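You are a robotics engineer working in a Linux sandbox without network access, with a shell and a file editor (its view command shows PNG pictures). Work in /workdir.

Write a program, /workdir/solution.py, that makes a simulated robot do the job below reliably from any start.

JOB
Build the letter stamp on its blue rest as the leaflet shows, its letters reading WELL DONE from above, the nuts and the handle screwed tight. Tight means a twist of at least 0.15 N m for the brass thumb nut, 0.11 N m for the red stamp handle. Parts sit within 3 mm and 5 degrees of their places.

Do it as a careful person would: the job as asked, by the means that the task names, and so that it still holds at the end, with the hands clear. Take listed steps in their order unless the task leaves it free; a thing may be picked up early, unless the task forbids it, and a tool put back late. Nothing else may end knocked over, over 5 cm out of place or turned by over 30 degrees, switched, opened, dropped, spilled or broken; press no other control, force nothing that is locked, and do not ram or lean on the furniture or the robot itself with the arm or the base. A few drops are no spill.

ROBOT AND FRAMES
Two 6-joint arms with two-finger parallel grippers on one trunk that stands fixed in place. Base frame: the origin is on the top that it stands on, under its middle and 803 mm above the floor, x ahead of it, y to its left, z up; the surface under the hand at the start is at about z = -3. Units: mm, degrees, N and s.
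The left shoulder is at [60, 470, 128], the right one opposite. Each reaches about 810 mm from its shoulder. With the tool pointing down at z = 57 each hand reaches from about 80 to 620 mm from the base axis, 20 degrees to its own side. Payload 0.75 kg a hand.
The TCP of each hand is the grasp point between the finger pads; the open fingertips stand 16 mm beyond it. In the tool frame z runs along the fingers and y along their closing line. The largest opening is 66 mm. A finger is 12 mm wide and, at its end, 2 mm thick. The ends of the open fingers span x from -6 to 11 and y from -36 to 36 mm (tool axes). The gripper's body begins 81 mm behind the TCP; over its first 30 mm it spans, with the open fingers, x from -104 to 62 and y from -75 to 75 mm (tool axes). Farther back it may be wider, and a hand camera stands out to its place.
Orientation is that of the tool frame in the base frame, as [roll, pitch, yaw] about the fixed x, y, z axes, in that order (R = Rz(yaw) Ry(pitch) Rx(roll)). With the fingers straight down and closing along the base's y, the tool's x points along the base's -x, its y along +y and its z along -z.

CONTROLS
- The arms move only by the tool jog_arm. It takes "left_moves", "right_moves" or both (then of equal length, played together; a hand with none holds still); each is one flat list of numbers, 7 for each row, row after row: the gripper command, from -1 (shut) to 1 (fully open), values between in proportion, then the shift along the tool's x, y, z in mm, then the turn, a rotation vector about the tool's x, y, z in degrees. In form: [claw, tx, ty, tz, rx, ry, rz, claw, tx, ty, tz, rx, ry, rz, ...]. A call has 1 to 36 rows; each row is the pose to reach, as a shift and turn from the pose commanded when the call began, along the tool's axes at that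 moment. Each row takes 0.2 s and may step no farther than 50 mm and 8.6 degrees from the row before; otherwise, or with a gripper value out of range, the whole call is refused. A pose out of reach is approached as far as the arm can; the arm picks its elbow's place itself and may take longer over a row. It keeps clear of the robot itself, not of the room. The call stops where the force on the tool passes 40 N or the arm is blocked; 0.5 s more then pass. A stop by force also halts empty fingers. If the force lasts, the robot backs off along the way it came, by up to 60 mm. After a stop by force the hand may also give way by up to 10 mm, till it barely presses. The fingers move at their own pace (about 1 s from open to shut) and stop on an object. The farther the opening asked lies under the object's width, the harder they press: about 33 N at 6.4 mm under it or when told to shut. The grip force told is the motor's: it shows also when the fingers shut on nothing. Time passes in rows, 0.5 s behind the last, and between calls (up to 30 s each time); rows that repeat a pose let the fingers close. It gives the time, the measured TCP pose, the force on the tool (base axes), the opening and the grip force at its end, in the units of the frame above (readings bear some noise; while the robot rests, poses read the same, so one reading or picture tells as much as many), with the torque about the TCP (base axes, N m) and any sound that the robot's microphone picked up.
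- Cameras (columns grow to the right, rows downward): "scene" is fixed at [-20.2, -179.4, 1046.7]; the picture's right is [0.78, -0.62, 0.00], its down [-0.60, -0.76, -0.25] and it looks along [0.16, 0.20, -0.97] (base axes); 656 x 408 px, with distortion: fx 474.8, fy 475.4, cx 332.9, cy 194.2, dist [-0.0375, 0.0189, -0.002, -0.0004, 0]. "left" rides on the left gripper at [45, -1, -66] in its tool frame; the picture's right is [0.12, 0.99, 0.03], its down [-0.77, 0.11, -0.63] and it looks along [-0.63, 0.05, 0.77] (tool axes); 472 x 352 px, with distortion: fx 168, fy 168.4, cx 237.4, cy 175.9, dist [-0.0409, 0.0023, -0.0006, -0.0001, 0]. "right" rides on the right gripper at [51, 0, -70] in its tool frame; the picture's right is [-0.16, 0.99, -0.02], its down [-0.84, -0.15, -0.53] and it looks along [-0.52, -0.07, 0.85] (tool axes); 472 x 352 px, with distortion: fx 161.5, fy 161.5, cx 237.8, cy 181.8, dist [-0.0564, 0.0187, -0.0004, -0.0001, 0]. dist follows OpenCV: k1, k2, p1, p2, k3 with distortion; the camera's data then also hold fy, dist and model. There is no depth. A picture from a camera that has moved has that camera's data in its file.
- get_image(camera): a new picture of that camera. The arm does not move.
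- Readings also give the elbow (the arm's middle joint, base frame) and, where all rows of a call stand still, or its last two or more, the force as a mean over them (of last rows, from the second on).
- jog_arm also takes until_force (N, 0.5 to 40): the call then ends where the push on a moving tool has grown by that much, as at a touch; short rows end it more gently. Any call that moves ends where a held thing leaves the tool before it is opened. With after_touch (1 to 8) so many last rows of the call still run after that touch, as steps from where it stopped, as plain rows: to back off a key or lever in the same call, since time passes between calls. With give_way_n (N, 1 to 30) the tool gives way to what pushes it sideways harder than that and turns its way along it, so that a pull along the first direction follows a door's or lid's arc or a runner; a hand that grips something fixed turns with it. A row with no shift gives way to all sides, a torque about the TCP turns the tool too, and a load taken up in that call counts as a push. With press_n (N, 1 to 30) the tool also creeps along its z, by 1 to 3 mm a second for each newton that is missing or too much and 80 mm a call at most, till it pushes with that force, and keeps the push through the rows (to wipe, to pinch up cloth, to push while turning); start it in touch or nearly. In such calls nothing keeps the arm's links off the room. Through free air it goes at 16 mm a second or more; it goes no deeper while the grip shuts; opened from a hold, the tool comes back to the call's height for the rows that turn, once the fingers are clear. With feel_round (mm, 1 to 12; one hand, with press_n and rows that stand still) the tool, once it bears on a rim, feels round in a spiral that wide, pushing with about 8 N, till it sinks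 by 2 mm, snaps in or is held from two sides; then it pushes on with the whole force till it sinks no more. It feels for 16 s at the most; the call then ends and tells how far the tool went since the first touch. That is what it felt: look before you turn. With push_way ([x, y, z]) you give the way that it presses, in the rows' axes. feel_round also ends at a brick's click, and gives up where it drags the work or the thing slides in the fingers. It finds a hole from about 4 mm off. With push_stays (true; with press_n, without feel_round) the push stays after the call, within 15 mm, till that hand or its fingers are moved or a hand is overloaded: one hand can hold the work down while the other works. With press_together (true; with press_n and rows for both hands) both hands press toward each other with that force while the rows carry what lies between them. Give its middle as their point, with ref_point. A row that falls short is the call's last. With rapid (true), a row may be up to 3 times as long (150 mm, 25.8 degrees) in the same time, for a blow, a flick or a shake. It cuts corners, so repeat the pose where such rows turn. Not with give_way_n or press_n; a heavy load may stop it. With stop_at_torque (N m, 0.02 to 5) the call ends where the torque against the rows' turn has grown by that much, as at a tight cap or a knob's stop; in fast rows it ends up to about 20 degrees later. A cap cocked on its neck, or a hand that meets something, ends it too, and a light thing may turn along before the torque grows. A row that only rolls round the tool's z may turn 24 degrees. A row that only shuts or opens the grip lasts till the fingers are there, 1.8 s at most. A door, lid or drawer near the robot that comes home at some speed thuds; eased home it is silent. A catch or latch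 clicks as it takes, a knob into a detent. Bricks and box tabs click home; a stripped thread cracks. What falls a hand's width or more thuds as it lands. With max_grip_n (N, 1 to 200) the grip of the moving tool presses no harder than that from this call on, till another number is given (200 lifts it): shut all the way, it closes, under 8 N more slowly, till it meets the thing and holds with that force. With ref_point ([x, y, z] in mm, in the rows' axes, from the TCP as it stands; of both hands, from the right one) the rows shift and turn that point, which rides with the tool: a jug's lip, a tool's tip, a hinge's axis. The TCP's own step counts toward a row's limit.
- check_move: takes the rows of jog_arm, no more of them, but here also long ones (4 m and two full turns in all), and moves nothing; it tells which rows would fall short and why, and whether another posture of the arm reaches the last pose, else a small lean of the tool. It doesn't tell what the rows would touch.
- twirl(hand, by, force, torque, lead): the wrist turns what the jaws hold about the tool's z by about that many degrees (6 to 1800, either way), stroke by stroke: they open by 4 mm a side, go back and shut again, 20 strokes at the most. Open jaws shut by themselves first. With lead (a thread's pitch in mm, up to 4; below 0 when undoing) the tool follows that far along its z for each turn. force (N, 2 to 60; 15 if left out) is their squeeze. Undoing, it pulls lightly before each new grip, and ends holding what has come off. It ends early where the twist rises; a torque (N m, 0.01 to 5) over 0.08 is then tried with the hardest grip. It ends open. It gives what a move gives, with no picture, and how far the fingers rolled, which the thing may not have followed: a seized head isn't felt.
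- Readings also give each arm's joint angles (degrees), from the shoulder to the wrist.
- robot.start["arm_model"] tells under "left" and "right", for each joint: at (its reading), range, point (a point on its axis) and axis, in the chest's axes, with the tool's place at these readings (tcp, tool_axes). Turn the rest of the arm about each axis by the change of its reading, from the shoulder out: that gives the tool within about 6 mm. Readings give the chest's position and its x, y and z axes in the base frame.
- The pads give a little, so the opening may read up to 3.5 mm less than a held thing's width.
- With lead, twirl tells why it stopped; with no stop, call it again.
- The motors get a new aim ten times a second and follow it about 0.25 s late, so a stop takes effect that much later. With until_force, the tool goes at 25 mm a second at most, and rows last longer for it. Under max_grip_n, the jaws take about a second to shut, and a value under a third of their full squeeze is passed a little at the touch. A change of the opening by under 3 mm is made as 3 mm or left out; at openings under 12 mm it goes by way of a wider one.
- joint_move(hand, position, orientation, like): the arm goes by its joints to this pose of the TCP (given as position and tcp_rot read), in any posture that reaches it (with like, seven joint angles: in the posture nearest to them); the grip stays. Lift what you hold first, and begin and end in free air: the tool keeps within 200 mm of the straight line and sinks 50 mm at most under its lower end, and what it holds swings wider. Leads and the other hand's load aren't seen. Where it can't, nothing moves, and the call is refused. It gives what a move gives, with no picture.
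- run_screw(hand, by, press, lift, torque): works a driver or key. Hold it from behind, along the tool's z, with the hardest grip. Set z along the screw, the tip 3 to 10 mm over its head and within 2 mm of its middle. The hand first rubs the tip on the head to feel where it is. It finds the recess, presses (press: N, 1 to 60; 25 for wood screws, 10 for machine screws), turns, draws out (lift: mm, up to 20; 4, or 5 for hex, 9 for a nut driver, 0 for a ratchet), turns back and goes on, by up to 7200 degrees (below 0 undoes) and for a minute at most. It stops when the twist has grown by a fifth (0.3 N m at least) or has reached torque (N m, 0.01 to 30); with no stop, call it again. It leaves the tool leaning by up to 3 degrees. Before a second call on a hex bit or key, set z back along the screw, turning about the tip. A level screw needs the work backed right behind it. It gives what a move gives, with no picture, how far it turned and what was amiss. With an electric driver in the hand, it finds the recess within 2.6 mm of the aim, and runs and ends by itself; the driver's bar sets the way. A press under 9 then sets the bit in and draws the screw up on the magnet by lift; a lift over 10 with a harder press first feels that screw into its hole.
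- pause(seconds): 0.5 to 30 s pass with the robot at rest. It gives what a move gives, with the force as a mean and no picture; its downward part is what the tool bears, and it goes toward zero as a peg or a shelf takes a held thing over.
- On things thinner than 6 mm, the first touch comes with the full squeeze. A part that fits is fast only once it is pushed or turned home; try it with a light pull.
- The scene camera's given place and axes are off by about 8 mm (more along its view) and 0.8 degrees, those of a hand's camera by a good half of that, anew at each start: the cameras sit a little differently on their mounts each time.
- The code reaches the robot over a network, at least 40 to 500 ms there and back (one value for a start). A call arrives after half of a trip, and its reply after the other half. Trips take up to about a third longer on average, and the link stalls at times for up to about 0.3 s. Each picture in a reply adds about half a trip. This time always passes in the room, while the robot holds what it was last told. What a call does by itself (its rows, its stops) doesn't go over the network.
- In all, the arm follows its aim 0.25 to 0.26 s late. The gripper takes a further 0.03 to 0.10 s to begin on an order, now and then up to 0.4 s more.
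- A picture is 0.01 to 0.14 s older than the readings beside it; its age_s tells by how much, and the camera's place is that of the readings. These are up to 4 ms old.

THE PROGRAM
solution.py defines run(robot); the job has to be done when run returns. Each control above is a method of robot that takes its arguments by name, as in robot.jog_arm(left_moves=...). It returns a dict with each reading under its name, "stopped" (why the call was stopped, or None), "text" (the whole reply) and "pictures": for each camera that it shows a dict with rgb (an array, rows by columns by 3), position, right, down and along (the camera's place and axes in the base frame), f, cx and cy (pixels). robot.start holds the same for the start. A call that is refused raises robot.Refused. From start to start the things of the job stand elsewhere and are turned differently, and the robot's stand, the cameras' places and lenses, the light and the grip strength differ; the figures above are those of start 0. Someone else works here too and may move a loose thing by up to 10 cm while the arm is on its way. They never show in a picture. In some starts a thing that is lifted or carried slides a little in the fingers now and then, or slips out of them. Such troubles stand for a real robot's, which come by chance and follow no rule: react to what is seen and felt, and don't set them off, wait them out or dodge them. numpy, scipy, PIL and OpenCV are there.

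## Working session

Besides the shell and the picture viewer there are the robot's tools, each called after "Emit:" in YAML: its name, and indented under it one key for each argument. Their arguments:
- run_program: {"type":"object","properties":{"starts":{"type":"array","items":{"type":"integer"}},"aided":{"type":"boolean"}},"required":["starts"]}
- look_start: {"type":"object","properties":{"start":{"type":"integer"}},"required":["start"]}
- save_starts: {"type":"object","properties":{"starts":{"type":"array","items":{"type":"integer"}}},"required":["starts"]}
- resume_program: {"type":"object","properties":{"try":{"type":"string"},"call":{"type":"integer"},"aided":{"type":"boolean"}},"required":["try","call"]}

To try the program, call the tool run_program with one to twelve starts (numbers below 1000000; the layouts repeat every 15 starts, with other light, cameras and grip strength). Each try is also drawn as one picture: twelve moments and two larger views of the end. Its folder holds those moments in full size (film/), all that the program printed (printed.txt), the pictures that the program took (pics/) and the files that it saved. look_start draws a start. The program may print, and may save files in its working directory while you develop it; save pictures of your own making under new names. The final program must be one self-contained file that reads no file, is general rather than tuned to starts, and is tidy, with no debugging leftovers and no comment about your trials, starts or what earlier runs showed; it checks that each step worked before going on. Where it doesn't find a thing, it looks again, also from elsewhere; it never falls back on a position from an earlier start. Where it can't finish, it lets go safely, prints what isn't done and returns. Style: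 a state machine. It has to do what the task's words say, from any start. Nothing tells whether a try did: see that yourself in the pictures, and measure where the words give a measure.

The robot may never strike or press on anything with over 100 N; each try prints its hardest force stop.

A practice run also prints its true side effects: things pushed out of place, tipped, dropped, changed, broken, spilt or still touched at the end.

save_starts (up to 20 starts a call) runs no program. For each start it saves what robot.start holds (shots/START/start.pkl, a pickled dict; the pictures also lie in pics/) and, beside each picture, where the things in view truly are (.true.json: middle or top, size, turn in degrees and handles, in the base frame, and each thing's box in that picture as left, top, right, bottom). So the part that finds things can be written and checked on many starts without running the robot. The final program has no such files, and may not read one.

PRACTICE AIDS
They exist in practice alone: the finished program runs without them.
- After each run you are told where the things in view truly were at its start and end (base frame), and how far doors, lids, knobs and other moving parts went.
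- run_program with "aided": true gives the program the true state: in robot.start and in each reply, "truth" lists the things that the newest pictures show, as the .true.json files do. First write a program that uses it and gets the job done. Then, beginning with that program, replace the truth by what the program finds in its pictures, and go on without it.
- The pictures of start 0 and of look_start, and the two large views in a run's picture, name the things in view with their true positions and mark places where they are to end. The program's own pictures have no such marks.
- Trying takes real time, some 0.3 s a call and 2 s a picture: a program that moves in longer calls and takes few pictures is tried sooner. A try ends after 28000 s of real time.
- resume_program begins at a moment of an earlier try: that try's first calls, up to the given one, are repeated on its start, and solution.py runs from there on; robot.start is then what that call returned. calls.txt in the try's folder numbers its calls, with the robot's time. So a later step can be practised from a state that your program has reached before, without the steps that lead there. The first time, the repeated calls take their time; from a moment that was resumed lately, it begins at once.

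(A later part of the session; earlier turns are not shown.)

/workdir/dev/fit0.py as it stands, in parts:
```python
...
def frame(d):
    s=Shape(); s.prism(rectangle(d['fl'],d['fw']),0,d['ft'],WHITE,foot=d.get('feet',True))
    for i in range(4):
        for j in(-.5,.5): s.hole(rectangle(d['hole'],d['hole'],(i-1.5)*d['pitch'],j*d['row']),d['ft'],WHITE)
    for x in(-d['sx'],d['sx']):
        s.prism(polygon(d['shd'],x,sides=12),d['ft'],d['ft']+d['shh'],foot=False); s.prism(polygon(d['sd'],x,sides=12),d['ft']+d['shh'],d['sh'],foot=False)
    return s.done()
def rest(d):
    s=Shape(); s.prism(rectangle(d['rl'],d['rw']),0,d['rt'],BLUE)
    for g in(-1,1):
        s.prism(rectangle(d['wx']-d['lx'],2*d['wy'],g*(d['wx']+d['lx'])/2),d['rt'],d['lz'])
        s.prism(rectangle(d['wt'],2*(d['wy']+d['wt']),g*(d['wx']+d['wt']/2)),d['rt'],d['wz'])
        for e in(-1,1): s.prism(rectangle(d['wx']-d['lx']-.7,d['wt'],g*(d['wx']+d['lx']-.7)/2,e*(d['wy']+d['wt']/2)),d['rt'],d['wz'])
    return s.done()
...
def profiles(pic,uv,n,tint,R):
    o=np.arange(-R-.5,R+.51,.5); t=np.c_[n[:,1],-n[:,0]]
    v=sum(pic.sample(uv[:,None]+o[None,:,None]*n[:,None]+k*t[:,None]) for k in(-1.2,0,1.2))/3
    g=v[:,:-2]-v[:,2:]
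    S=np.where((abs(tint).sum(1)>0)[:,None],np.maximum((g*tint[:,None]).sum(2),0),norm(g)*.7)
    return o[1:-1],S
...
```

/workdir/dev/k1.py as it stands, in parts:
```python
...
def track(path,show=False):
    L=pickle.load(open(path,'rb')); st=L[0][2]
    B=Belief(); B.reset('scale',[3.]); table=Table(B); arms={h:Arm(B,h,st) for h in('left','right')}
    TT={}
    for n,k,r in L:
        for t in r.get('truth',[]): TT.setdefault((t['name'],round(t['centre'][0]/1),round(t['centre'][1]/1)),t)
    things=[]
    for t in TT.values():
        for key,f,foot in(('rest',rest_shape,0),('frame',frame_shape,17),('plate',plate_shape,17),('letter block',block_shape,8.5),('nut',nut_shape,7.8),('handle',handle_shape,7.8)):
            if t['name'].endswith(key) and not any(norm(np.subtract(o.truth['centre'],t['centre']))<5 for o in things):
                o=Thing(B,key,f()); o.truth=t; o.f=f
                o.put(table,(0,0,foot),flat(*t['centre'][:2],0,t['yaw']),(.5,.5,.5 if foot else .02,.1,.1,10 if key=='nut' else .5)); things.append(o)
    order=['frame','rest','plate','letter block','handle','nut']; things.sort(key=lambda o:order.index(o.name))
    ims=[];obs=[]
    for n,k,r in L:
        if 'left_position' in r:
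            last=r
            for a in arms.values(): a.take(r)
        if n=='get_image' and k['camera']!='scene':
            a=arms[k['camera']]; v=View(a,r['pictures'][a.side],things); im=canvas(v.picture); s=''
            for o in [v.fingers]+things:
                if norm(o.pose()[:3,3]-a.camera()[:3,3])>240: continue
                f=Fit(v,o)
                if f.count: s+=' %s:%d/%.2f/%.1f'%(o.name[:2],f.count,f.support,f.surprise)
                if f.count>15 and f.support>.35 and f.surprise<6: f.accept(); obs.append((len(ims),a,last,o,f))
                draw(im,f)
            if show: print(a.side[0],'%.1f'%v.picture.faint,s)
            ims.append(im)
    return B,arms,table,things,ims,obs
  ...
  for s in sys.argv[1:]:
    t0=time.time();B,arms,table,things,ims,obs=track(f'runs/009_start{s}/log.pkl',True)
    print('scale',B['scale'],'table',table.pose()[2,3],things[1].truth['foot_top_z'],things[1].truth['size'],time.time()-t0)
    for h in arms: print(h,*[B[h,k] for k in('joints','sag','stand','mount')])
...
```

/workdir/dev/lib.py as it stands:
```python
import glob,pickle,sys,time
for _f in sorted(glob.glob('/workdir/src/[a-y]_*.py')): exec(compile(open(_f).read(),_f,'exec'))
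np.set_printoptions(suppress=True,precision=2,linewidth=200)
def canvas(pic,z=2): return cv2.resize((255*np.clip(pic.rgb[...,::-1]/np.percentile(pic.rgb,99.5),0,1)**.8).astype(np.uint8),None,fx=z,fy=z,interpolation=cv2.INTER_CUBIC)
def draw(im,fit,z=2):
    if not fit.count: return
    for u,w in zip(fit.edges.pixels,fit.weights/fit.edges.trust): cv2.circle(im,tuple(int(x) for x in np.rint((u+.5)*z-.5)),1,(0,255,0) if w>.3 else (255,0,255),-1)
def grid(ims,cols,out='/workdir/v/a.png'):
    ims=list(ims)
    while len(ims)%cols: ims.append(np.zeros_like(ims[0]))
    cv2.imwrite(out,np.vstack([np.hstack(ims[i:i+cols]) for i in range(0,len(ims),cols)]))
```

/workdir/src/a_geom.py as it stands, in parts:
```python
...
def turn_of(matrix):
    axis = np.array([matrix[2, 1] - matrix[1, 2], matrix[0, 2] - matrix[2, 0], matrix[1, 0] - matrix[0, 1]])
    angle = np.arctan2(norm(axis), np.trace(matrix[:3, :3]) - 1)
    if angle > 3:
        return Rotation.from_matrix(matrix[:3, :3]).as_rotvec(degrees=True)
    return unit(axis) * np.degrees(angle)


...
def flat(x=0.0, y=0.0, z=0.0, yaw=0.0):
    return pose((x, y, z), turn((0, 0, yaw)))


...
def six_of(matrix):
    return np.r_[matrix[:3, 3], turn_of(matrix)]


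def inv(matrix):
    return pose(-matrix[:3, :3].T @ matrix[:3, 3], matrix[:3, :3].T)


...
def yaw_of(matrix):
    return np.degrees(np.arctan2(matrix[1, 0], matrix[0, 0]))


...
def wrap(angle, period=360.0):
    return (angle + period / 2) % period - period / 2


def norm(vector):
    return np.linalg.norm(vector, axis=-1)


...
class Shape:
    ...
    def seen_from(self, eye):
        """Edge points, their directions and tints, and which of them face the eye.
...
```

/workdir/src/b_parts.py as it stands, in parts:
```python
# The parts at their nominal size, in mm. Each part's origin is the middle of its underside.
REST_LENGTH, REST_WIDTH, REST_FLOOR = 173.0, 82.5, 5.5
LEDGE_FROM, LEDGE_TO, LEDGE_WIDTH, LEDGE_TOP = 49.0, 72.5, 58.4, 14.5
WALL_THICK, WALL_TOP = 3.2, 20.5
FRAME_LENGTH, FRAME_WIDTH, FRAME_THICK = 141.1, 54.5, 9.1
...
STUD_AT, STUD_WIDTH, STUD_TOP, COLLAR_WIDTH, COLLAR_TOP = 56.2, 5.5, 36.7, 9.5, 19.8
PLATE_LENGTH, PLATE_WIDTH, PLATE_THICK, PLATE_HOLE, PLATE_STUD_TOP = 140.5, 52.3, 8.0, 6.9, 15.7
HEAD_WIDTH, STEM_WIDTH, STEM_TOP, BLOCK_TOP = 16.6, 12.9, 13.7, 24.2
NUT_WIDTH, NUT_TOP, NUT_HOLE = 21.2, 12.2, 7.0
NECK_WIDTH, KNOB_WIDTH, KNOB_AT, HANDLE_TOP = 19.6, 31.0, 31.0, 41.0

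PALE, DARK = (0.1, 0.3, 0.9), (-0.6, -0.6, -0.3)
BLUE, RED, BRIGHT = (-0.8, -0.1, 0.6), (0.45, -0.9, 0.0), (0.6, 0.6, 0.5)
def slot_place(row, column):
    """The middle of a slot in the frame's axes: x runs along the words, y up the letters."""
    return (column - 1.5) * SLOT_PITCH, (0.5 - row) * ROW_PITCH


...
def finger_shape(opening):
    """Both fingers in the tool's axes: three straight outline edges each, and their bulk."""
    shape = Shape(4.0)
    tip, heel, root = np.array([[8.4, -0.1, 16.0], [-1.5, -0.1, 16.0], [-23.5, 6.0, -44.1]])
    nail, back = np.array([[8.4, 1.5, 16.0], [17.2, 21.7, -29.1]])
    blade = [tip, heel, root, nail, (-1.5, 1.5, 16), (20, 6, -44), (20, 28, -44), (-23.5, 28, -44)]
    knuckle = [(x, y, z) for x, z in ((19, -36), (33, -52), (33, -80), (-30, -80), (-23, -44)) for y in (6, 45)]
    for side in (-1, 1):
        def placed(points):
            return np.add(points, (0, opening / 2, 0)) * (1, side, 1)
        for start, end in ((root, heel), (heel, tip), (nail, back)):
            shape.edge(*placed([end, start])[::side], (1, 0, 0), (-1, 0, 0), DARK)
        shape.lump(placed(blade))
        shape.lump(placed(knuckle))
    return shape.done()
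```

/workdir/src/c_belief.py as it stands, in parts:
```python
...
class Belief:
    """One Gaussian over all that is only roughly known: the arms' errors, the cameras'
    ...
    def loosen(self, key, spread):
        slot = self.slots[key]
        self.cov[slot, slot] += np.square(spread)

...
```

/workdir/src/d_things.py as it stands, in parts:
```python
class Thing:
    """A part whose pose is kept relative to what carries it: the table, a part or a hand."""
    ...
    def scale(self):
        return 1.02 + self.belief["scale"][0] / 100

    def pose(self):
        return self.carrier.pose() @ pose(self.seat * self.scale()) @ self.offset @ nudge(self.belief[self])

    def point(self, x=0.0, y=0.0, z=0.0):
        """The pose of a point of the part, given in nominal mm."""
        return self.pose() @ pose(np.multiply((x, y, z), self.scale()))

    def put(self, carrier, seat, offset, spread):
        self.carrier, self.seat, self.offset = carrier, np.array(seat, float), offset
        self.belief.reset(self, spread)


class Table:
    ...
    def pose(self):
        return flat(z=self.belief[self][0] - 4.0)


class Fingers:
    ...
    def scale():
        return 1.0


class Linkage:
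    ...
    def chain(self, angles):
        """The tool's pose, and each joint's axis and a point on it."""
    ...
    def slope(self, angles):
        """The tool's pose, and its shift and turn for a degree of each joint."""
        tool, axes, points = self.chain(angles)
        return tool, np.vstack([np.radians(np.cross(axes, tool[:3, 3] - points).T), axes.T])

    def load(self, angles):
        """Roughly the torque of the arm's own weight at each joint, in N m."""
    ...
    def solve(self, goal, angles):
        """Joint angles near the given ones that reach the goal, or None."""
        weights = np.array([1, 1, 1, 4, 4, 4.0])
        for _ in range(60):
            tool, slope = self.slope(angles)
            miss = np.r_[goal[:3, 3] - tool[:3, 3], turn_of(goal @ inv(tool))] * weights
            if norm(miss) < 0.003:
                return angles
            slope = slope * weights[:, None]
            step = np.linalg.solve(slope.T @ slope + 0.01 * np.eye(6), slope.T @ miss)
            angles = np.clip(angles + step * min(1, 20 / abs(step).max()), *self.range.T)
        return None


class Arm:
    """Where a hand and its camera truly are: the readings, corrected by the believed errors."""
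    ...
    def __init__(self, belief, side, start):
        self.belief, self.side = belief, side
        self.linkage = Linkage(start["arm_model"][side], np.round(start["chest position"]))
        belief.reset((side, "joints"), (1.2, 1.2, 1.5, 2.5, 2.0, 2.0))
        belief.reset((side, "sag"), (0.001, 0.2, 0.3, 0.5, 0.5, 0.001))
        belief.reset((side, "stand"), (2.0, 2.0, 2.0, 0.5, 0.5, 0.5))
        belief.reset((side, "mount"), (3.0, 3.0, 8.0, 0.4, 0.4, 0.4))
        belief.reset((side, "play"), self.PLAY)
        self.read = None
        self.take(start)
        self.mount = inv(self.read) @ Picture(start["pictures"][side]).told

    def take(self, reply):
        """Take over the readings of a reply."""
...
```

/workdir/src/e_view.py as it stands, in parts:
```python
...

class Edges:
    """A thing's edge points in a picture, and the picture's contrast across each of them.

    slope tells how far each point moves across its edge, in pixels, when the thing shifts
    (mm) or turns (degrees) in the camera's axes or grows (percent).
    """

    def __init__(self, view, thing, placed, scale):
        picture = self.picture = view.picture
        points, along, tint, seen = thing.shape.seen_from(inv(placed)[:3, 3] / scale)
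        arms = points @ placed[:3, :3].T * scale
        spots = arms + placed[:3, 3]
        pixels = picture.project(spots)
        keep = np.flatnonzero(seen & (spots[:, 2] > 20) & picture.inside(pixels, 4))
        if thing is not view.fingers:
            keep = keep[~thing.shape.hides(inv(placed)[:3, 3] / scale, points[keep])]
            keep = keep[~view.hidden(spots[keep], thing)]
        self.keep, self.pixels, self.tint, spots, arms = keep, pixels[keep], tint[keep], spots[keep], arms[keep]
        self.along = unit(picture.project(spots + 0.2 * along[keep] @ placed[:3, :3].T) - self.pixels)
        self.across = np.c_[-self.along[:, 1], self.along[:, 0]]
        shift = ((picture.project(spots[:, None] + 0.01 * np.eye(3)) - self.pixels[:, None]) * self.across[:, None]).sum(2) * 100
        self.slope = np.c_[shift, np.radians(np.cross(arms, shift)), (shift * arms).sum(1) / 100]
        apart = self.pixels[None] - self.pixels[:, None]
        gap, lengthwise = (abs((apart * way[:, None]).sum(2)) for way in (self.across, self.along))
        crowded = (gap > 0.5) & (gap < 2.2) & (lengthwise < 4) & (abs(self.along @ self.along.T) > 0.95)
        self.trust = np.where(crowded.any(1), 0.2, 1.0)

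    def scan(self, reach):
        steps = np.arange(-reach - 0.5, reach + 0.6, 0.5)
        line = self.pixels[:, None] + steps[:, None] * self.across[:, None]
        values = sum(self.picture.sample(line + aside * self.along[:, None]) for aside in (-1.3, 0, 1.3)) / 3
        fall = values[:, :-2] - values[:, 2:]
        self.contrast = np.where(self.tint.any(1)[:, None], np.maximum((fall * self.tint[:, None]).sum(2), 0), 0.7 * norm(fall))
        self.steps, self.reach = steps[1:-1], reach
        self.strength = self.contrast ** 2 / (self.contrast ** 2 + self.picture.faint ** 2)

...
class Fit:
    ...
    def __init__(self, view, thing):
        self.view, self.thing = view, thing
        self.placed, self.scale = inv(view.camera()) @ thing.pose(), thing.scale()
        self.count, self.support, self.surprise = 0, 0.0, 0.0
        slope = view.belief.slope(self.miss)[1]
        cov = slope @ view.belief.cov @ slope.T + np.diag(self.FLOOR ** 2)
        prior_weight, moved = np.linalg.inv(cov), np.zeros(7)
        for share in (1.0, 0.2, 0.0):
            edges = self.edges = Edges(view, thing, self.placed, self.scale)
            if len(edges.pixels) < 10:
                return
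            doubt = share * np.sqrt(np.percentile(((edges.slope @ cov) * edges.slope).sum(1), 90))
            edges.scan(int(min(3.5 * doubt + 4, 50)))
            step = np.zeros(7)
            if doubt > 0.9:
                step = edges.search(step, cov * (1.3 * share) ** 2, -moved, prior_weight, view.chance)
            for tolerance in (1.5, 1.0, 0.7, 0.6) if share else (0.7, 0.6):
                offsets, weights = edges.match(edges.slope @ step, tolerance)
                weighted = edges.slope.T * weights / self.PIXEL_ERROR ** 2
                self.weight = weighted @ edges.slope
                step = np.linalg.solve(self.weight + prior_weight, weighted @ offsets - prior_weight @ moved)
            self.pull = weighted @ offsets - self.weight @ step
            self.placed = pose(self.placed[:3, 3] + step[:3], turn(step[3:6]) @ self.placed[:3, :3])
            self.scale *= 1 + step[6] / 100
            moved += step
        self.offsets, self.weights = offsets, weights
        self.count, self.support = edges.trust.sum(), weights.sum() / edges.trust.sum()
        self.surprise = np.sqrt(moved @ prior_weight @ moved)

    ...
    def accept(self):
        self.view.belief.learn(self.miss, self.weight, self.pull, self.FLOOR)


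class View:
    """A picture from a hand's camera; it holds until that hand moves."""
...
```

```bash
cd /workdir && python - <<'E'
import re
s=open('src/b_parts.py').read()
a=s.index('REST_LENGTH, REST_WIDTH, REST_FLOOR'); b=s.index('PALE, DARK')
s=s[:a]+re.sub(r'\d+\.\d+',lambda m:'%.2f'%(float(m.group())*1.0206),s[a:b])+s[b:]
open('src/b_parts.py','w').write(s)
s=open('src/d_things.py').read().replace('1.02 + self','1 + self'); open('src/d_things.py','w').write(s)
s=open('src/e_view.py').read().replace('self.offsets, self.weights = offsets, weights','self.offsets, self.weights = offsets - edges.slope @ step, weights').replace("        self.slope = np.c_[shift,","        self.shift = shift\n        self.slope = np.c_[shift,"); open('src/e_view.py','w').write(s)
s=open('dev/k1.py').read()
s=s.replace("frame_shape,17)","frame_shape,17.28)").replace("plate_shape,17)","plate_shape,17.28)").replace("8.5)","8.75)")
s=s.replace("""    for n,k,r in L:
        if 'left_position' in r:
            last=r
            for a in arms.values(): a.take(r)
        if n=='get_image' and k['camera']!='scene':
            a=arms[k['camera']];""","""    seq=[]
    for n,k,r in L:
        if 'left_position' in r: last=r
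        if n=='get_image' and k['camera']!='scene': seq.append((last,k,r))
    for last,k,r in seq[:-5]+seq[-2:]+seq[-5:-2]:
            a=arms[k['camera']];a.take(last);""")
open('dev/k1.py','w').write(s)
E
cat > dev/k2.py <<'E'
__name__='x'
exec(open('/workdir/dev/k1.py').read())
import re
src=open('src/b_parts.py').read(); a0=src.index('REST_LENGTH, REST_WIDTH, REST_FLOOR'); b0=src.index('PALE, DARK')
N=re.findall(r'[A-Z_]{4,}',src[a0:b0]); G=globals()
TR=dict(FRAME_LENGTH=(144,.002),REST_LENGTH=(176.6,.1),REST_WIDTH=(84.63,.1),WALL_TOP=(21.2,.1),FRAME_WIDTH=(55.5,.1),STUD_TOP=(37.54,.1),PLATE_LENGTH=(144,.05),PLATE_WIDTH=(53.8,.1),PLATE_STUD_TOP=(16.27,.1),HEAD_WIDTH=(17.28,.1),BLOCK_TOP=(24.85,.1),NUT_TOP=(12.42,.1),KNOB_WIDTH=(31.69,.1),HANDLE_TOP=(42.15,.1))
for it in range(int(sys.argv[1])):
    HD=np.zeros((len(N),)*2); gD=np.zeros(len(N)); stats={}; sup={}
    shapes={}
    for f in(rest_shape,frame_shape,plate_shape,block_shape,nut_shape,handle_shape):
        shapes[f]=[]
        for n in N: G[n]+=1e-4; shapes[f].append(f()); G[n]-=1e-4
    for s in (1,2,3,4,5,6,7,8,9,12,13,14):
        prior={}
        old=Belief.reset
        def reset(self,key,spread): prior[key]=np.array(spread,float); old(self,key,spread)
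        Belief.reset=reset; B,arms,table,things,ims,obs=track(f'runs/009_start{s}/log.pkl'); Belief.reset=old
        for h in arms: B.mean[B.slots[h,'play']]=0
        n=len(B.mean); m=n+6*len(ims); H=np.zeros((m+len(N),)*2); g=np.zeros(m+len(N))
        for key,sp in prior.items(): i=B.slots[key]; H[i,i]+=1/sp**2; g[i]-=B.mean[i]/sp**2
        i=np.arange(n,m); H[i,i]+=1/np.tile(Arm.PLAY,len(ims))**2
        i=B.slots[table][0]; H[i,i]+=10; g[i]+=10*(things[1].truth['foot_top_z'][0]-table.pose()[2,3])
        k=(things[1].truth['size'][0]/176.6+things[0].truth['size'][0]/144)*50-100
        e0=B['scale'][0]-k
        i=B.slots['scale'][0]; H[i,i]+=40; g[i]+=40*(k-B.mean[i])
        for k,a,last,o,f in obs:
            a.take(last); val,S=B.slope(f.miss); ps=B.slots[a.side,'play']
            J=np.zeros((len(f.offsets),m+len(N))); J[:,:n]=f.edges.slope@S; J[:,n+6*k:n+6*k+6]=J[:,ps]; J[:,ps]=0
            if o.name!='fingers':
                eye=inv(f.placed)[:3,3]/f.scale; P=o.shape.seen_from(eye)[0][f.edges.keep]
                for j,sh in enumerate(shapes[o.f]):
                    J[:,m+j]=((sh.seen_from(eye)[0][f.edges.keep]-P)@f.placed[:3,:3].T*f.scale*f.edges.shift).sum(1)*1e4
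            w=f.weights/.6**2; r=f.offsets-f.edges.slope@val
            H+=J.T@(J*w[:,None]); g+=J.T@(w*r); sup.setdefault(o.name,[]).append((f.support,f.surprise))
        X=np.linalg.solve(H[:m,:m],np.c_[H[:m,m:],g[:m]]); HD+=H[m:,m:]-H[m:,:m]@X[:,:-1]; gD+=g[m:]-H[m:,:m]@X[:,-1]
        x=B.mean+X[:n,-1]
        for h in arms:
            for k in('joints','sag','stand','mount'): stats.setdefault(k,[]).append(x[B.slots[h,k]])
        stats.setdefault('play',[]).extend(X[n:m,-1].reshape(-1,6)[4:]); stats.setdefault('scale',[]).append([e0])
    for j,n in enumerate(N):
        HD[j,j]+=.1
        if n in TR: HD[j,j]+=1/TR[n][1]**2; gD[j]+=(TR[n][0]-G[n])/TR[n][1]**2
    d=np.linalg.solve(HD,gD); sd=np.sqrt(np.diag(np.linalg.inv(HD)))
    for n,x in zip(N,d): G[n]+=x*1.3
    print(' '.join('%s=%.2f(%+.2f)'%(n,G[n],x) for n,x in zip(N,d) if abs(x)>.04)); print({k:np.mean(v,0).round(2).tolist() for k,v in sup.items()})
for k,v in stats.items(): print(k,np.mean(v,0),np.std(v,0))
vals=iter(N); new=re.sub(r'\d+\.\d+',lambda m:'%.2f'%G[next(vals)],src[a0:b0]); print(new)
open('src/b_parts.py','w').write(src[:a0]+new+src[b0:])
E
time OMP_NUM_THREADS=1 python dev/k2.py 6
```

```text
REST_LENGTH=176.48(-0.06) REST_WIDTH=84.65(+0.34) REST_FLOOR=7.24(+1.25) LEDGE_FROM=50.09(+0.07) LEDGE_TO=74.07(+0.06) LEDGE_WIDTH=59.69(+0.07) LEDGE_TOP=15.40(+0.46) WALL_THICK=3.21(-0.05) WALL_TOP=21.41(+0.37) FRAME_WIDTH=55.90(+0.22) FRAME_THICK=9.21(-0.06) SLOT_WIDTH=13.80(-0.14) STUD_WIDTH=5.44(-0.13) STUD_TOP=37.23(-0.18) COLLAR_WIDTH=9.29(-0.32) COLLAR_TOP=20.32(+0.08) PLATE_LENGTH=143.85(+0.35) PLATE_WIDTH=53.52(+0.11) PLATE_THICK=8.06(-0.08) PLATE_HOLE=6.57(-0.36) STEM_TOP=13.85(-0.10) NUT_TOP=12.26(-0.15) NUT_HOLE=7.02(-0.10) NECK_WIDTH=20.07(+0.05) KNOB_WIDTH=31.47(-0.13) KNOB_AT=33.12(+1.14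) HANDLE_TOP=42.74(+0.69)
{'fingers': [0.92, 0.8], 'frame': [0.84, 2.29], 'plate': [0.73, 2.04], 'handle': [0.57, 2.38], 'nut': [0.66, 1.25], 'rest': [0.58, 2.95], 'letter block': [0.65, 1.76]}
REST_LENGTH=176.29(-0.15) REST_FLOOR=7.42(+0.14) LEDGE_FROM=50.21(+0.09) LEDGE_TO=74.16(+0.07) LEDGE_WIDTH=59.83(+0.11) LEDGE_TOP=14.99(-0.31) WALL_THICK=3.15(-0.05) WALL_TOP=21.09(-0.24) FRAME_THICK=9.44(+0.18) COLLAR_WIDTH=9.21(-0.06) COLLAR_TOP=20.47(+0.11) PLATE_LENGTH=143.75(-0.08) STEM_WIDTH=13.33(+0.08) BLOCK_TOP=24.81(+0.05) NECK_WIDTH=20.25(+0.14) KNOB_AT=33.90(+0.60)
{'fingers': [0.92, 0.8], 'frame': [0.84, 2.15], 'plate': [0.72, 2.2], 'handle': [0.59, 2.18], 'nut': [0.64, 1.27], 'rest': [0.67, 2.01], 'letter block': [0.65, 1.69]}
REST_FLOOR=7.52(+0.08) LEDGE_TOP=14.93(-0.05) WALL_TOP=21.18(+0.07) FRAME_THICK=9.52(+0.06) STUD_TOP=37.13(-0.06) COLLAR_TOP=20.53(+0.05) STEM_WIDTH=13.43(+0.08) KNOB_WIDTH=31.33(-0.10) KNOB_AT=34.71(+0.62) HANDLE_TOP=42.58(-0.08)
{'fingers': [0.92, 0.8], 'frame': [0.86, 2.35], 'plate': [0.74, 2.11], 'handle': [0.63, 1.97], 'nut': [0.67, 1.08], 'rest': [0.69, 2.02], 'letter block': [0.65, 1.64]}
REST_FLOOR=7.45(-0.06) LEDGE_TOP=14.78(-0.11) FRAME_THICK=9.58(+0.04) COLLAR_TOP=20.59(+0.05) STEM_WIDTH=13.50(+0.05) KNOB_WIDTH=31.22(-0.08) KNOB_AT=35.32(+0.47) HANDLE_TOP=42.40(-0.14)
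{'fingers': [0.92, 0.8], 'frame': [0.86, 2.35], 'plate': [0.74, 2.12], 'handle': [0.64, 1.77], 'nut': [0.67, 1.1], 'rest': [0.69, 2.03], 'letter block': [0.65, 1.68]}
WALL_TOP=21.25(+0.08) STEM_WIDTH=13.61(+0.08) STEM_TOP=13.71(-0.08) BLOCK_TOP=24.74(-0.05) KNOB_AT=35.63(+0.24) HANDLE_TOP=42.31(-0.07)
{'fingers': [0.92, 0.8], 'frame': [0.86, 2.2], 'plate': [0.74, 2.07], 'handle': [0.65, 1.59], 'nut': [0.67, 1.12], 'rest': [0.69, 2.11], 'letter block': [0.64, 1.76]}
REST_FLOOR=7.43(-0.05) LEDGE_TOP=14.69(-0.08) PLATE_THICK=8.08(-0.06) STEM_WIDTH=13.70(+0.07) KNOB_AT=35.81(+0.14)
{'fingers': [0.92, 0.8], 'frame': [0.84, 2.17], 'plate': [0.71, 2.22], 'handle': [0.64, 1.44], 'nut': [0.66, 1.13], 'rest': [0.69, 2.06], 'letter block': [0.64, 1.72]}
joints [-0.06  0.05  0.08  0.14  0.09 -0.06] [0.67 0.59 0.53 2.14 1.12 1.96]
sag [ 0.    0.01  0.04 -0.04 -0.01  0.  ] [0.   0.11 0.15 0.08 0.19 0.  ]
stand [0.68 1.05 0.59 0.02 0.21 0.03] [3.08 2.81 1.25 0.3  0.45 0.11]
mount [-0.31 -0.06  1.34 -0.05  0.04  0.15] [2.45 2.91 7.57 0.23 0.3  0.28]
play [ 0.04  0.   -0.    0.   -0.    0.  ] [0.19 0.15 0.13 0.05 0.06 0.06]
scale [0.09] [0.69]
REST_LENGTH, REST_WIDTH, REST_FLOOR = 176.36, 84.73, 7.43
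LEDGE_FROM, LEDGE_TO, LEDGE_WIDTH, LEDGE_TOP = 50.31, 74.11, 59.78, 14.69
WALL_THICK, WALL_TOP = 3.16, 21.24
FRAME_LENGTH, FRAME_WIDTH, FRAME_THICK = 144.00, 55.89, 9.61
SLOT_WIDTH, SLOT_PITCH, ROW_PITCH = 13.79, 20.04, 32.50
STUD_AT, STUD_WIDTH, STUD_TOP, COLLAR_WIDTH, COLLAR_TOP = 57.35, 5.33, 37.10, 9.20, 20.62
PLATE_LENGTH, PLATE_WIDTH, PLATE_THICK, PLATE_HOLE, PLATE_STUD_TOP = 143.80, 53.52, 8.08, 6.54, 15.85
HEAD_WIDTH, STEM_WIDTH, STEM_TOP, BLOCK_TOP = 16.91, 13.70, 13.73, 24.78
NUT_WIDTH, NUT_TOP, NUT_HOLE = 21.65, 12.33, 7.00
NECK_WIDTH, KNOB_WIDTH, KNOB_AT, HANDLE_TOP = 20.15, 31.15, 35.81, 42.29


real	3m36.534s
user	3m36.370s
sys	0m0.685s
```

```bash
cd /workdir && python - <<'E'
s=open('src/e_view.py').read()
s=s.replace('''        fall = values[:, :-2]''','''        if reach < 6:  # A blurred edge is steepest at its true place only in linear light.
            level = values.mean(1, keepdims=True) + 10
            values = level / GAMMA * (np.maximum(values + 10, 0) / level) ** GAMMA
        fall = values[:, :-2]''').replace("class Edges:","GAMMA = 2.2\n\n\nclass Edges:")
open('src/e_view.py','w').write(s)
s=open('src/d_things.py').read()
s=s.replace("(1.2, 1.2, 1.5, 2.5, 2.0, 2.0)","(0.9, 0.9, 0.9, 2.4, 1.5, 2.2)").replace("(0.001, 0.2, 0.3, 0.5, 0.5, 0.001)","(0.001, 0.15, 0.2, 0.4, 0.4, 0.001)").replace("(2.0, 2.0, 2.0, 0.5, 0.5, 0.5)","(3.0, 3.0, 2.5, 0.5, 0.5, 0.3)")
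open('src/d_things.py','w').write(s)
s=open('dev/k2.py').read().replace("HEAD_WIDTH=(17.28,.1)","STEM_WIDTH=(13.2,.001),HEAD_WIDTH=(17.28,.1)").replace("x*1.3","x*1.1"); open('dev/k2.py','w').write(s)
E
time OMP_NUM_THREADS=1 python dev/k2.py 4 | tail -22
```

```text
REST_WIDTH=84.05(-0.06) REST_FLOOR=7.22(+0.08) LEDGE_TO=74.28(+0.05) LEDGE_WIDTH=59.97(+0.05) LEDGE_TOP=15.08(+0.16) WALL_TOP=21.24(-0.04)
{'fingers': [0.91, 0.69], 'frame': [0.88, 2.1], 'plate': [0.72, 2.07], 'handle': [0.62, 1.3], 'nut': [0.68, 0.98], 'rest': [0.66, 1.88], 'letter block': [0.62, 1.75]}
REST_FLOOR=7.29(+0.07) LEDGE_TO=74.34(+0.05) LEDGE_WIDTH=60.02(+0.04) LEDGE_TOP=15.25(+0.15)
{'fingers': [0.91, 0.69], 'frame': [0.88, 2.1], 'plate': [0.72, 2.07], 'handle': [0.62, 1.29], 'nut': [0.67, 0.96], 'rest': [0.66, 1.84], 'letter block': [0.64, 1.74]}
joints [-0.02 -0.06  0.13  0.24  0.18  0.03] [0.59 0.53 0.45 2.21 1.12 2.1 ]
sag [ 0.    0.01 -0.02 -0.01  0.   -0.  ] [0.   0.08 0.1  0.03 0.1  0.  ]
stand [1.26 0.59 0.25 0.   0.07 0.01] [3.87 2.21 2.19 0.26 0.25 0.06]
mount [-0.3   0.21  0.67 -0.07  0.04  0.15] [2.45 2.89 7.72 0.24 0.31 0.28]
play [ 0.02  0.02 -0.    0.    0.    0.  ] [0.16 0.14 0.13 0.05 0.06 0.06]
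scale [-0.06] [0.2]
REST_LENGTH, REST_WIDTH, REST_FLOOR = 176.67, 84.01, 7.29
LEDGE_FROM, LEDGE_TO, LEDGE_WIDTH, LEDGE_TOP = 50.36, 74.34, 60.02, 15.25
WALL_THICK, WALL_TOP = 3.06, 21.22
FRAME_LENGTH, FRAME_WIDTH, FRAME_THICK = 144.00, 55.58, 9.67
SLOT_WIDTH, SLOT_PITCH, ROW_PITCH = 14.44, 20.09, 32.58
STUD_AT, STUD_WIDTH, STUD_TOP, COLLAR_WIDTH, COLLAR_TOP = 57.49, 5.44, 37.17, 9.34, 20.89
PLATE_LENGTH, PLATE_WIDTH, PLATE_THICK, PLATE_HOLE, PLATE_STUD_TOP = 143.85, 53.42, 8.66, 7.09, 15.88
HEAD_WIDTH, STEM_WIDTH, STEM_TOP, BLOCK_TOP = 16.84, 13.20, 14.06, 25.05
NUT_WIDTH, NUT_TOP, NUT_HOLE = 21.36, 12.40, 7.56
NECK_WIDTH, KNOB_WIDTH, KNOB_AT, HANDLE_TOP = 20.70, 31.52, 36.22, 42.31


real	2m35.075s
user	2m34.585s
sys	0m0.560s
```

```bash
cd /workdir && sed -i 's|^    g=v\[:,:-2\]-v\[:,2:\]|    if R<7: lv=v.mean(1,keepdims=True)+10; v=lv/2.2*(np.maximum(v+10,0)/lv)**2.2\n    g=v[:,:-2]-v[:,2:]|' dev/fit0.py && OMP_NUM_THREADS=1 python dev/f3.py | sed -n '4p;29p'
cat > src/f_hand.py <<'E'


# ------------------------------------------------------------------ moving

DOWN = pose(rotation=np.diag([-1.0, 1, -1]))
TIP = 16.0
WIDEST = 66.0


class Trouble(Exception):
    """A step did not go as it should."""


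class Hand(Arm):
    """Moves an arm to true poses, leading each joint by as much as it trails its command."""

    def __init__(self, robot, belief, side):
        super().__init__(belief, side, robot.start)
        self.robot, self.aim, self.claw = robot, self.read, 1.0
        self.trails = np.array([[-0.2, -0.45, -0.9, -0.2, -0.25, -0.2], [0.2, -0.04, 0.0, 0.2, 0.25, 0.2]])
        self.lead, self.aim_known = np.zeros(6), False

    def call(self, name, **arguments):
        self.reply = getattr(self.robot, name)(**arguments)
        self.take(self.reply)
        return self.reply

    def angles_for(self, goal, angles=None):
        """The readings at which the tool truly is at the goal, or None if it is out of reach."""
        angles = self.angles if angles is None else angles
        for _ in range(3):
            angles = self.linkage.solve(goal @ inv(self.pose(angles)) @ self.linkage.chain(angles)[0], angles)
            if angles is None:
                return None
        return np.r_[angles[:5], wrap(angles[5])]

    def trail_unit(self, angles):
        """The shoulder trails by more, the more it carries."""
        return np.array([1, 0.5 + abs(self.linkage.load(angles)[1]), 1, 1, 1, 1]) / (1, 1.5, 1, 1, 1, 1)

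    def fix_aim(self):
        """Set the commanded pose to a known one that leaves the arm where it is."""
        self.lead = self.trails.mean(0) * self.trail_unit(self.angles)
        aim = self.linkage.chain(self.angles + self.lead)[0]
        self.call("joint_move", hand=self.side, position=aim[:3, 3].tolist(),
                  orientation=Rotation.from_matrix(aim[:3, :3]).as_euler("xyz", degrees=True).tolist(),
                  like=np.insert(self.angles, 2, 0).tolist())
        self.aim, self.aim_known = aim, True

    def jog(self, aims, **options):
        """Command a run of poses, one a row."""
        for first in range(0, len(aims), 20):
            rows = [np.r_[self.claw, six_of(inv(self.aim) @ aim)] for aim in aims[first:first + 20]]
            reply = self.call("jog_arm", **{self.side + "_moves": np.ravel(rows).round(4).tolist()}, **options)
            self.aim = aims[first + len(rows) - 1]
            if reply["stopped"] or any("out of reach" in key for key in reply):
                self.aim, self.aim_known = self.read, False
                return False
        return True

    def move(self, *goals, step=30.0, **options):
        """Go through the goals along straight lines, so many mm a row."""
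        path = [self.angles]
        for goal in goals:
            start, end = path[-1], self.angles_for(goal, path[-1])
            if end is None:
                raise Trouble("a place is out of the %s hand's reach" % self.side)
            first, last = (self.linkage.chain(angles)[0] for angles in (start, end))
            swing = max(norm(turn_of(inv(first) @ last)), abs(end - start)[5] + abs(end - start)[0] / 2)
            count = int(max(norm(last[:3, 3] - first[:3, 3]) / step, swing / 6)) + 1
            for share in np.arange(1, count + 1) / count:
                between = self.linkage.chain(start + share * (end - start))[0]
                between[:3, 3] = first[:3, 3] + share * (last[:3, 3] - first[:3, 3])
                path.append(self.linkage.solve(between, path[-1]))
                if path[-1] is None:
                    raise Trouble("the way is out of the %s hand's reach" % self.side)
        aims, anchor = [], self.angles
        for angles in path[1:]:
            moving = abs(angles - anchor) > 0.02
            forward = (angles > anchor).astype(int)
            self.lead = np.where(moving, self.trails[forward, range(6)] * self.trail_unit(angles), self.lead)
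            anchor = np.where(moving, angles, anchor)
            aims.append(self.linkage.chain(angles + self.lead)[0])
        if not self.jog(aims + aims[-1:], **options):
            raise Trouble("the %s hand was stopped on its way" % self.side)
        self.note(path, forward)

    def note(self, path, forward):
        pass

    def open_to(self, width, **options):
        rows = 2 + int(abs(width - self.opening) / 12)
        self.claw = float(np.clip(2 * width / WIDEST - 1, -1, 1))
        self.jog([self.aim] * rows, **options)
E
python - <<'E'
s=open('/workdir/src/d_things.py').read()
s=s.replace("            angles = np.clip(angles + step * min(1, 20 / abs(step).max()), *self.range.T)","            angles = angles + step * min(1, 20 / abs(step).max())\n            angles[:5] = np.clip(angles[:5], *self.range[:5].T)").replace("that reach the goal, or None.","that reach the goal, or None; the last joint is left free.")
open('/workdir/src/d_things.py','w').write(s)
E
cat > dev/build.py <<'E'
import sys,glob
s=''.join(open(f).read() for f in sorted(glob.glob('/workdir/src/[a-z]_*.py')))
for f in sys.argv[1:]: s+='\n\n'+open('/workdir/dev/'+f+'.py').read()
open('/workdir/solution.py','w').write(s); compile(s,'s','exec'); print(len(s.splitlines()),'lines')
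E
cat > dev/xb.py <<'E'
import pickle,traceback
np.set_printoptions(suppress=True,precision=2,linewidth=200)
LOG=[];NOTES=[];TXT=[]
def say(*a): TXT.append(' '.join(str(x) for x in a))
class Spy:
    def __init__(s,robot): s.r=robot; s.start=robot.start; s.Refused=robot.Refused; LOG.append(('start',{},robot.start)); s.truth=robot.start.get('truth')
    def __getattr__(s,n):
        def f(**k):
            r=getattr(s.r,n)(**k); LOG.append((n,k,r))
            x={a:r[a] for a in r if not a.startswith(('left_','right_','chest','clock','text','pictures','truth')) and 'joints allow' not in a and r[a]}
            if x: say('   #',len(LOG)-1,n,x)
            return r
        return f
def note(self,path,forward): NOTES.append((self.side,np.array(path),self.lead.copy(),self.angles.copy(),self.load.copy(),self.aim_known,np.r_[self.reply[self.side+'_ft_force'],self.reply[self.side+'_moment']],self.linkage.slope(self.angles)[1]))
Hand.note=note
def up(T,z): return flat(z=z)@T
class X:
    def __init__(s,robot):
        s.robot=robot=Spy(robot); B=s.B=Belief(); B.reset('scale',[3.]); s.table=Table(B)
        s.L,s.R=Hand(robot,B,'left'),Hand(robot,B,'right'); s.things=[]
        for h,p in((s.R,(280,-320,130)),(s.L,(280,300,130))):
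            h.fix_aim(); h.move(flat(*p)@DOWN)
        T=robot.get_image(camera='scene')['truth']+robot.start['truth']; s.N={}
        for key,f,foot in(('rest',rest_shape,0),('frame',frame_shape,17.28),('plate',plate_shape,17.28),('block',block_shape,8.75),('nut',nut_shape,7.8),('handle',handle_shape,7.8)):
            for t in T:
                if t['name'].endswith(key) and not any(norm(np.subtract(o.truth['centre'],t['centre']))<5 for o in s.things):
                    o=Thing(B,key,f()); o.truth=t; s.N.setdefault(key,[]).append(o)
                    o.put(s.table,(0,0,foot),flat(*t['centre'][:2],0,t['yaw']),(1,1,.5 if foot else .02,.1,.1,10 if key=='nut' else .7)); s.things.append(o)
    def look(s,h,*things):
        v=View(h,s.robot.get_image(camera=h.side)['pictures'][h.side],s.things); t=''
        for o in (v.fingers,)+things:
            f=Fit(v,o); t+=' %s:%d/%.2f/%.1f'%(o.name[:2],f.count,f.support,f.surprise)
            if o is v.fingers and any(x.carrier is h for x in s.things): continue
            if f.count>15 and f.support>.35 and f.surprise<7: f.accept()
        say('look',len(LOG)-1,t); return v
    def best(s,h,goal,angles=(0,180)):
        c=[goal@flat(yaw=a) for a in angles]; q=[h.angles_for(g) for g in c]
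        return c[int(np.argmin([999 if a is None else abs(a[5]) for a in q]))]
    def go(s,h,goal,**k):
        h.move(goal,**k); say('  go',len(LOG)-1,'err',six_of(inv(goal)@h.pose()),'F',h.reply[h.side+'_ft_force'],'w',h.opening)
    def grab(s,h,o,spread=(.7,.7,.7,2,2,2),**k):
        h.open_to(0,**k); say('grab',o.name,'w',h.opening,h.reply[h.side+'_grasp_force'],'scale',o.scale())
        o.put(h,(0,0,0),inv(h.pose())@o.pose(),spread); say('  in hand',six_of(inv(h.pose()@inv(DOWN))@o.pose()))
    def hold(s,h,o): return inv(o.pose())@h.pose()
def run(robot):
    try: experiment(X(robot))
    except Exception: say(traceback.format_exc()); print(traceback.format_exc()[-400:])
    finally:
        pickle.dump(LOG,open('log.pkl','wb')); pickle.dump(NOTES,open('notes.pkl','wb')); open('say.txt','w').write('\n'.join(TXT)+'\n')
def do_frame(x):
    R=x.R; rest,frame=x.N['rest'][0],x.N['frame'][0]
    x.go(R,x.best(R,rest.point(0,10,110)@flat(yaw=90)@DOWN)); x.look(R,rest)
    x.go(R,x.best(R,rest.point(0,0,100)@DOWN)); x.look(R,rest)
    g=x.best(R,frame.point(0,0,TIP+1)@DOWN); rel=inv(frame.pose())@g
    for z in(70,30,12):
        x.go(R,up(frame.pose()@rel,z)); x.look(R,frame)
    x.go(R,frame.pose()@rel,step=5); x.look(R,frame)
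    x.grab(R,frame); x.look(R,frame)
    x.go(R,up(R.pose(),50)); x.look(R,frame); say('  in hand',six_of(inv(R.pose()@inv(DOWN))@frame.pose()))
    k=flat(yaw=0 if abs(wrap(yaw_of(frame.pose())-yaw_of(rest.pose())))<90 else 180)
    seat=lambda z:rest.point(0,0,LEDGE_TOP+z)@k@x.hold(R,frame)
    for z in(45,20,10,9):
        x.go(R,seat(z)); x.look(R,frame,rest); say('  rel',six_of(inv(rest.point(0,0,LEDGE_TOP)@k)@frame.pose()))
    x.go(R,seat(-2),step=3); x.B.loosen(frame,(.3,.3,.3,1,1,.3)); x.look(R,frame,rest); say('  rel',six_of(inv(rest.point(0,0,LEDGE_TOP)@k)@frame.pose()))
    R.open_to(66); frame.put(rest,(0,0,LEDGE_TOP),np.eye(4),(1.2,1.2,.5,.2,.2,1))
    x.go(R,up(R.pose(),60)); x.look(R,frame,rest); say('  rel',six_of(inv(rest.point(0,0,LEDGE_TOP))@frame.pose()))
    x.go(R,flat(250,-300,120)@DOWN)
E
cat > dev/x1.py <<'E'
def experiment(x):
    do_frame(x)
    L=x.L; rest,frame=x.N['rest'][0],x.N['frame'][0]
    x.go(L,x.best(L,rest.point(0,10,110)@flat(yaw=90)@DOWN)); x.look(L,rest,frame)
    x.go(L,x.best(L,rest.point(0,0,100)@DOWN)); x.look(L,frame,rest)
    for i,b in enumerate(x.N['block'][:3]):
        say('BLOCK',i)
        g=x.best(L,b.point(0,0,STEM_TOP+TIP+2)@flat(yaw=0)@DOWN); rel=inv(b.pose())@g@flat(x=-2.5)
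        L.claw=0.
        for z in(70,30,13):
            x.go(L,up(b.pose()@rel,z)); x.look(L,*x.N['block'][i:])
        x.go(L,b.pose()@rel,step=5); x.look(L,b)
        x.grab(L,b); x.look(L,b)
        x.go(L,up(L.pose(),60)); x.look(L,b); say('  in hand',six_of(inv(L.pose()@inv(DOWN))@b.pose()))
        k=min((0,180),key=lambda a:abs(L.angles_for(frame.point(0,0,50)@flat(yaw=a)@x.hold(L,b))[5]))
        slot=lambda z:frame.point(*slot_place(0,i),FRAME_THICK+z)@flat(yaw=k)
        def rel(): say('  rel',six_of(inv(slot(0))@b.pose()))
        for z in(45,15,5,2):
            x.go(L,slot(z)@x.hold(L,b)); x.look(L,b,frame); rel()
        x.go(L,slot(-4)@x.hold(L,b),step=2); x.B.loosen(b,(.3,.3,.3,1,1,.3)); x.B.loosen(frame,(.3,.3,0,0,0,.3)); x.look(L,b,frame); rel()
        if (inv(slot(0))@b.pose())[2,3]>-1.5:
            L.jog([L.aim]*3,press_n=8,feel_round=3); say(L.reply['clock'])
            x.B.loosen(b,(.3,.3,.3,1,1,.3)); x.B.loosen(frame,(1,1,0,0,0,1)); x.look(L,b,frame); rel(); L.aim=L.read; L.aim_known=False
        else:
            x.go(L,slot(-STEM_TOP)@x.hold(L,b),step=3); x.B.loosen(b,(.3,.3,.3,1,1,.3)); x.B.loosen(frame,(1,1,0,0,0,1)); x.look(L,b,frame); rel()
        L.open_to(22); b.put(frame,(*slot_place(0,i),FRAME_THICK-STEM_TOP),flat(yaw=k),(.5,.5,.5,.5,.5,2))
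        x.go(L,up(L.pose(),50)); x.look(L,frame,b); rel()
        if not L.aim_known: L.fix_aim()
E
python dev/build.py xb x1
```

```text
[  9.02  -0.25  15.2   -0.93 -23.08   5.95   2.03  17.81  21.85] [0.63 0.01 0.62 0.62 0.65 0.07 0.1  0.63 0.28]
[-0.3   0.05  0.04 -0.02  0.05  0.14] [2.46 2.83 7.7  0.22 0.28 0.29]
830 lines
```

```bash
cd /workdir && python - <<'E'
s=open('src/b_parts.py').read()
s=s.replace("[[8.4, -0.1, 16.0], [-1.5, -0.1, 16.0], [-23.5, 6.0, -44.1]]","[[8.4, -0.25, 16.0], [-1.55, -0.25, 16.0], [-23.7, 5.95, -44.2]]").replace("[[8.4, 1.5, 16.0], [17.2, 21.7, -29.1]]","[[8.4, 1.8, 16.0], [17.2, 21.85, -29.2]]")
open('src/b_parts.py','w').write(s)
E
python dev/build.py xb x1
```

```text
830 lines
```

Emit:
run_program:
  starts: [1]
  aided: true

```text
start 1: the program ran to its end; ended at 170 s after 121 calls; force stops 0; side effects: none; picture: runs/010_start1/film.png
truly, at the start (base frame, mm): blue stamp rest middle [217.0, -26.0, 7.0], turned -96.0 degrees; white letter frame middle [77.0, -248.0, 33.0], turned 101.0 degrees; red letter block middle [88.0, 172.0, 18.0], turned 8.0 degrees; yellow letter block middle [85.0, 210.0, 18.0], turned 95.0 degrees; green letter block middle [37.0, 206.0, 18.0], turned 95.0 degrees; green letter block middle [82.0, 249.0, 18.0], turned -173.0 degrees; blue letter block middle [78.0, 288.0, 18.0], turned 95.0 degrees; orange letter block middle [30.0, 283.0, 18.0], turned 95.0 degrees; purple letter block middle [92.0, 133.0, 18.0], turned 179.0 degrees; yellow letter block middle [43.0, 129.0, 18.0], turned 178.0 degrees; brown back plate middle [156.0, -233.0, 22.0], turned 101.0 degrees; brass thumb nut middle [5.0, -203.0, 10.0], turned 5.0 degrees; brass thumb nut middle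 [27.0, -317.0, 10.0], turned 67.0 degrees; red stamp handle middle [21.0, -272.0, 25.0], turned 81.0 degrees; red ink pad lid middle [446.0, 346.0, 9.0], turned to -0.0 degrees (shut 0.0, open 178.0); desk lamp middle [456.0, 589.0, 224.0], turned -86.0 degrees
truly, at the end (base frame, mm): blue stamp rest middle [216.0, -23.0, 7.0], turned -95.0 degrees; white letter frame middle [216.0, -23.0, 31.0], turned 85.0 degrees; red letter block middle [235.0, 6.0, 21.0], turned 85.0 degrees; yellow letter block middle [233.0, -14.0, 21.0], turned 83.0 degrees; green letter block middle [231.0, -35.0, 21.0], turned 85.0 degrees; green letter block middle [81.0, 254.0, 18.0], turned -173.0 degrees; blue letter block middle [77.0, 292.0, 18.0], turned 96.0 degrees; orange letter block middle [29.0, 288.0, 18.0], turned 96.0 degrees; purple letter block middle [92.0, 139.0, 18.0], turned -180.0 degrees; yellow letter block middle [44.0, 134.0, 18.0], turned 179.0 degrees; brown back plate middle [156.0, -233.0, 22.0], turned 101.0 degrees; brass thumb nut middle [5.0, -203.0, 10.0], turned 5.0 degrees; brass thumb nut middle [27.0, -317.0, 10.0], turned 67.0 degrees; red stamp handle middle [20.0, -272.0, 25.0], turned 81.0 degrees; stamped sheet middle [347.0, -344.0, -3.0], its own corners [[244.0, -243.0, -1.0], [250.0, -456.0, -3.0], [454.0, -448.0, 0.0], [443.0, -233.0, -3.0]], 100% lying open; stamp parts board middle [92.0, -245.0, 5.0], turned -79.0 degrees
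truly, parts that move: red ink pad lid turns from 0 (shut) to 178 (open) degrees: -0 at the start, -0 to -0 on the way, -0 at the end
```

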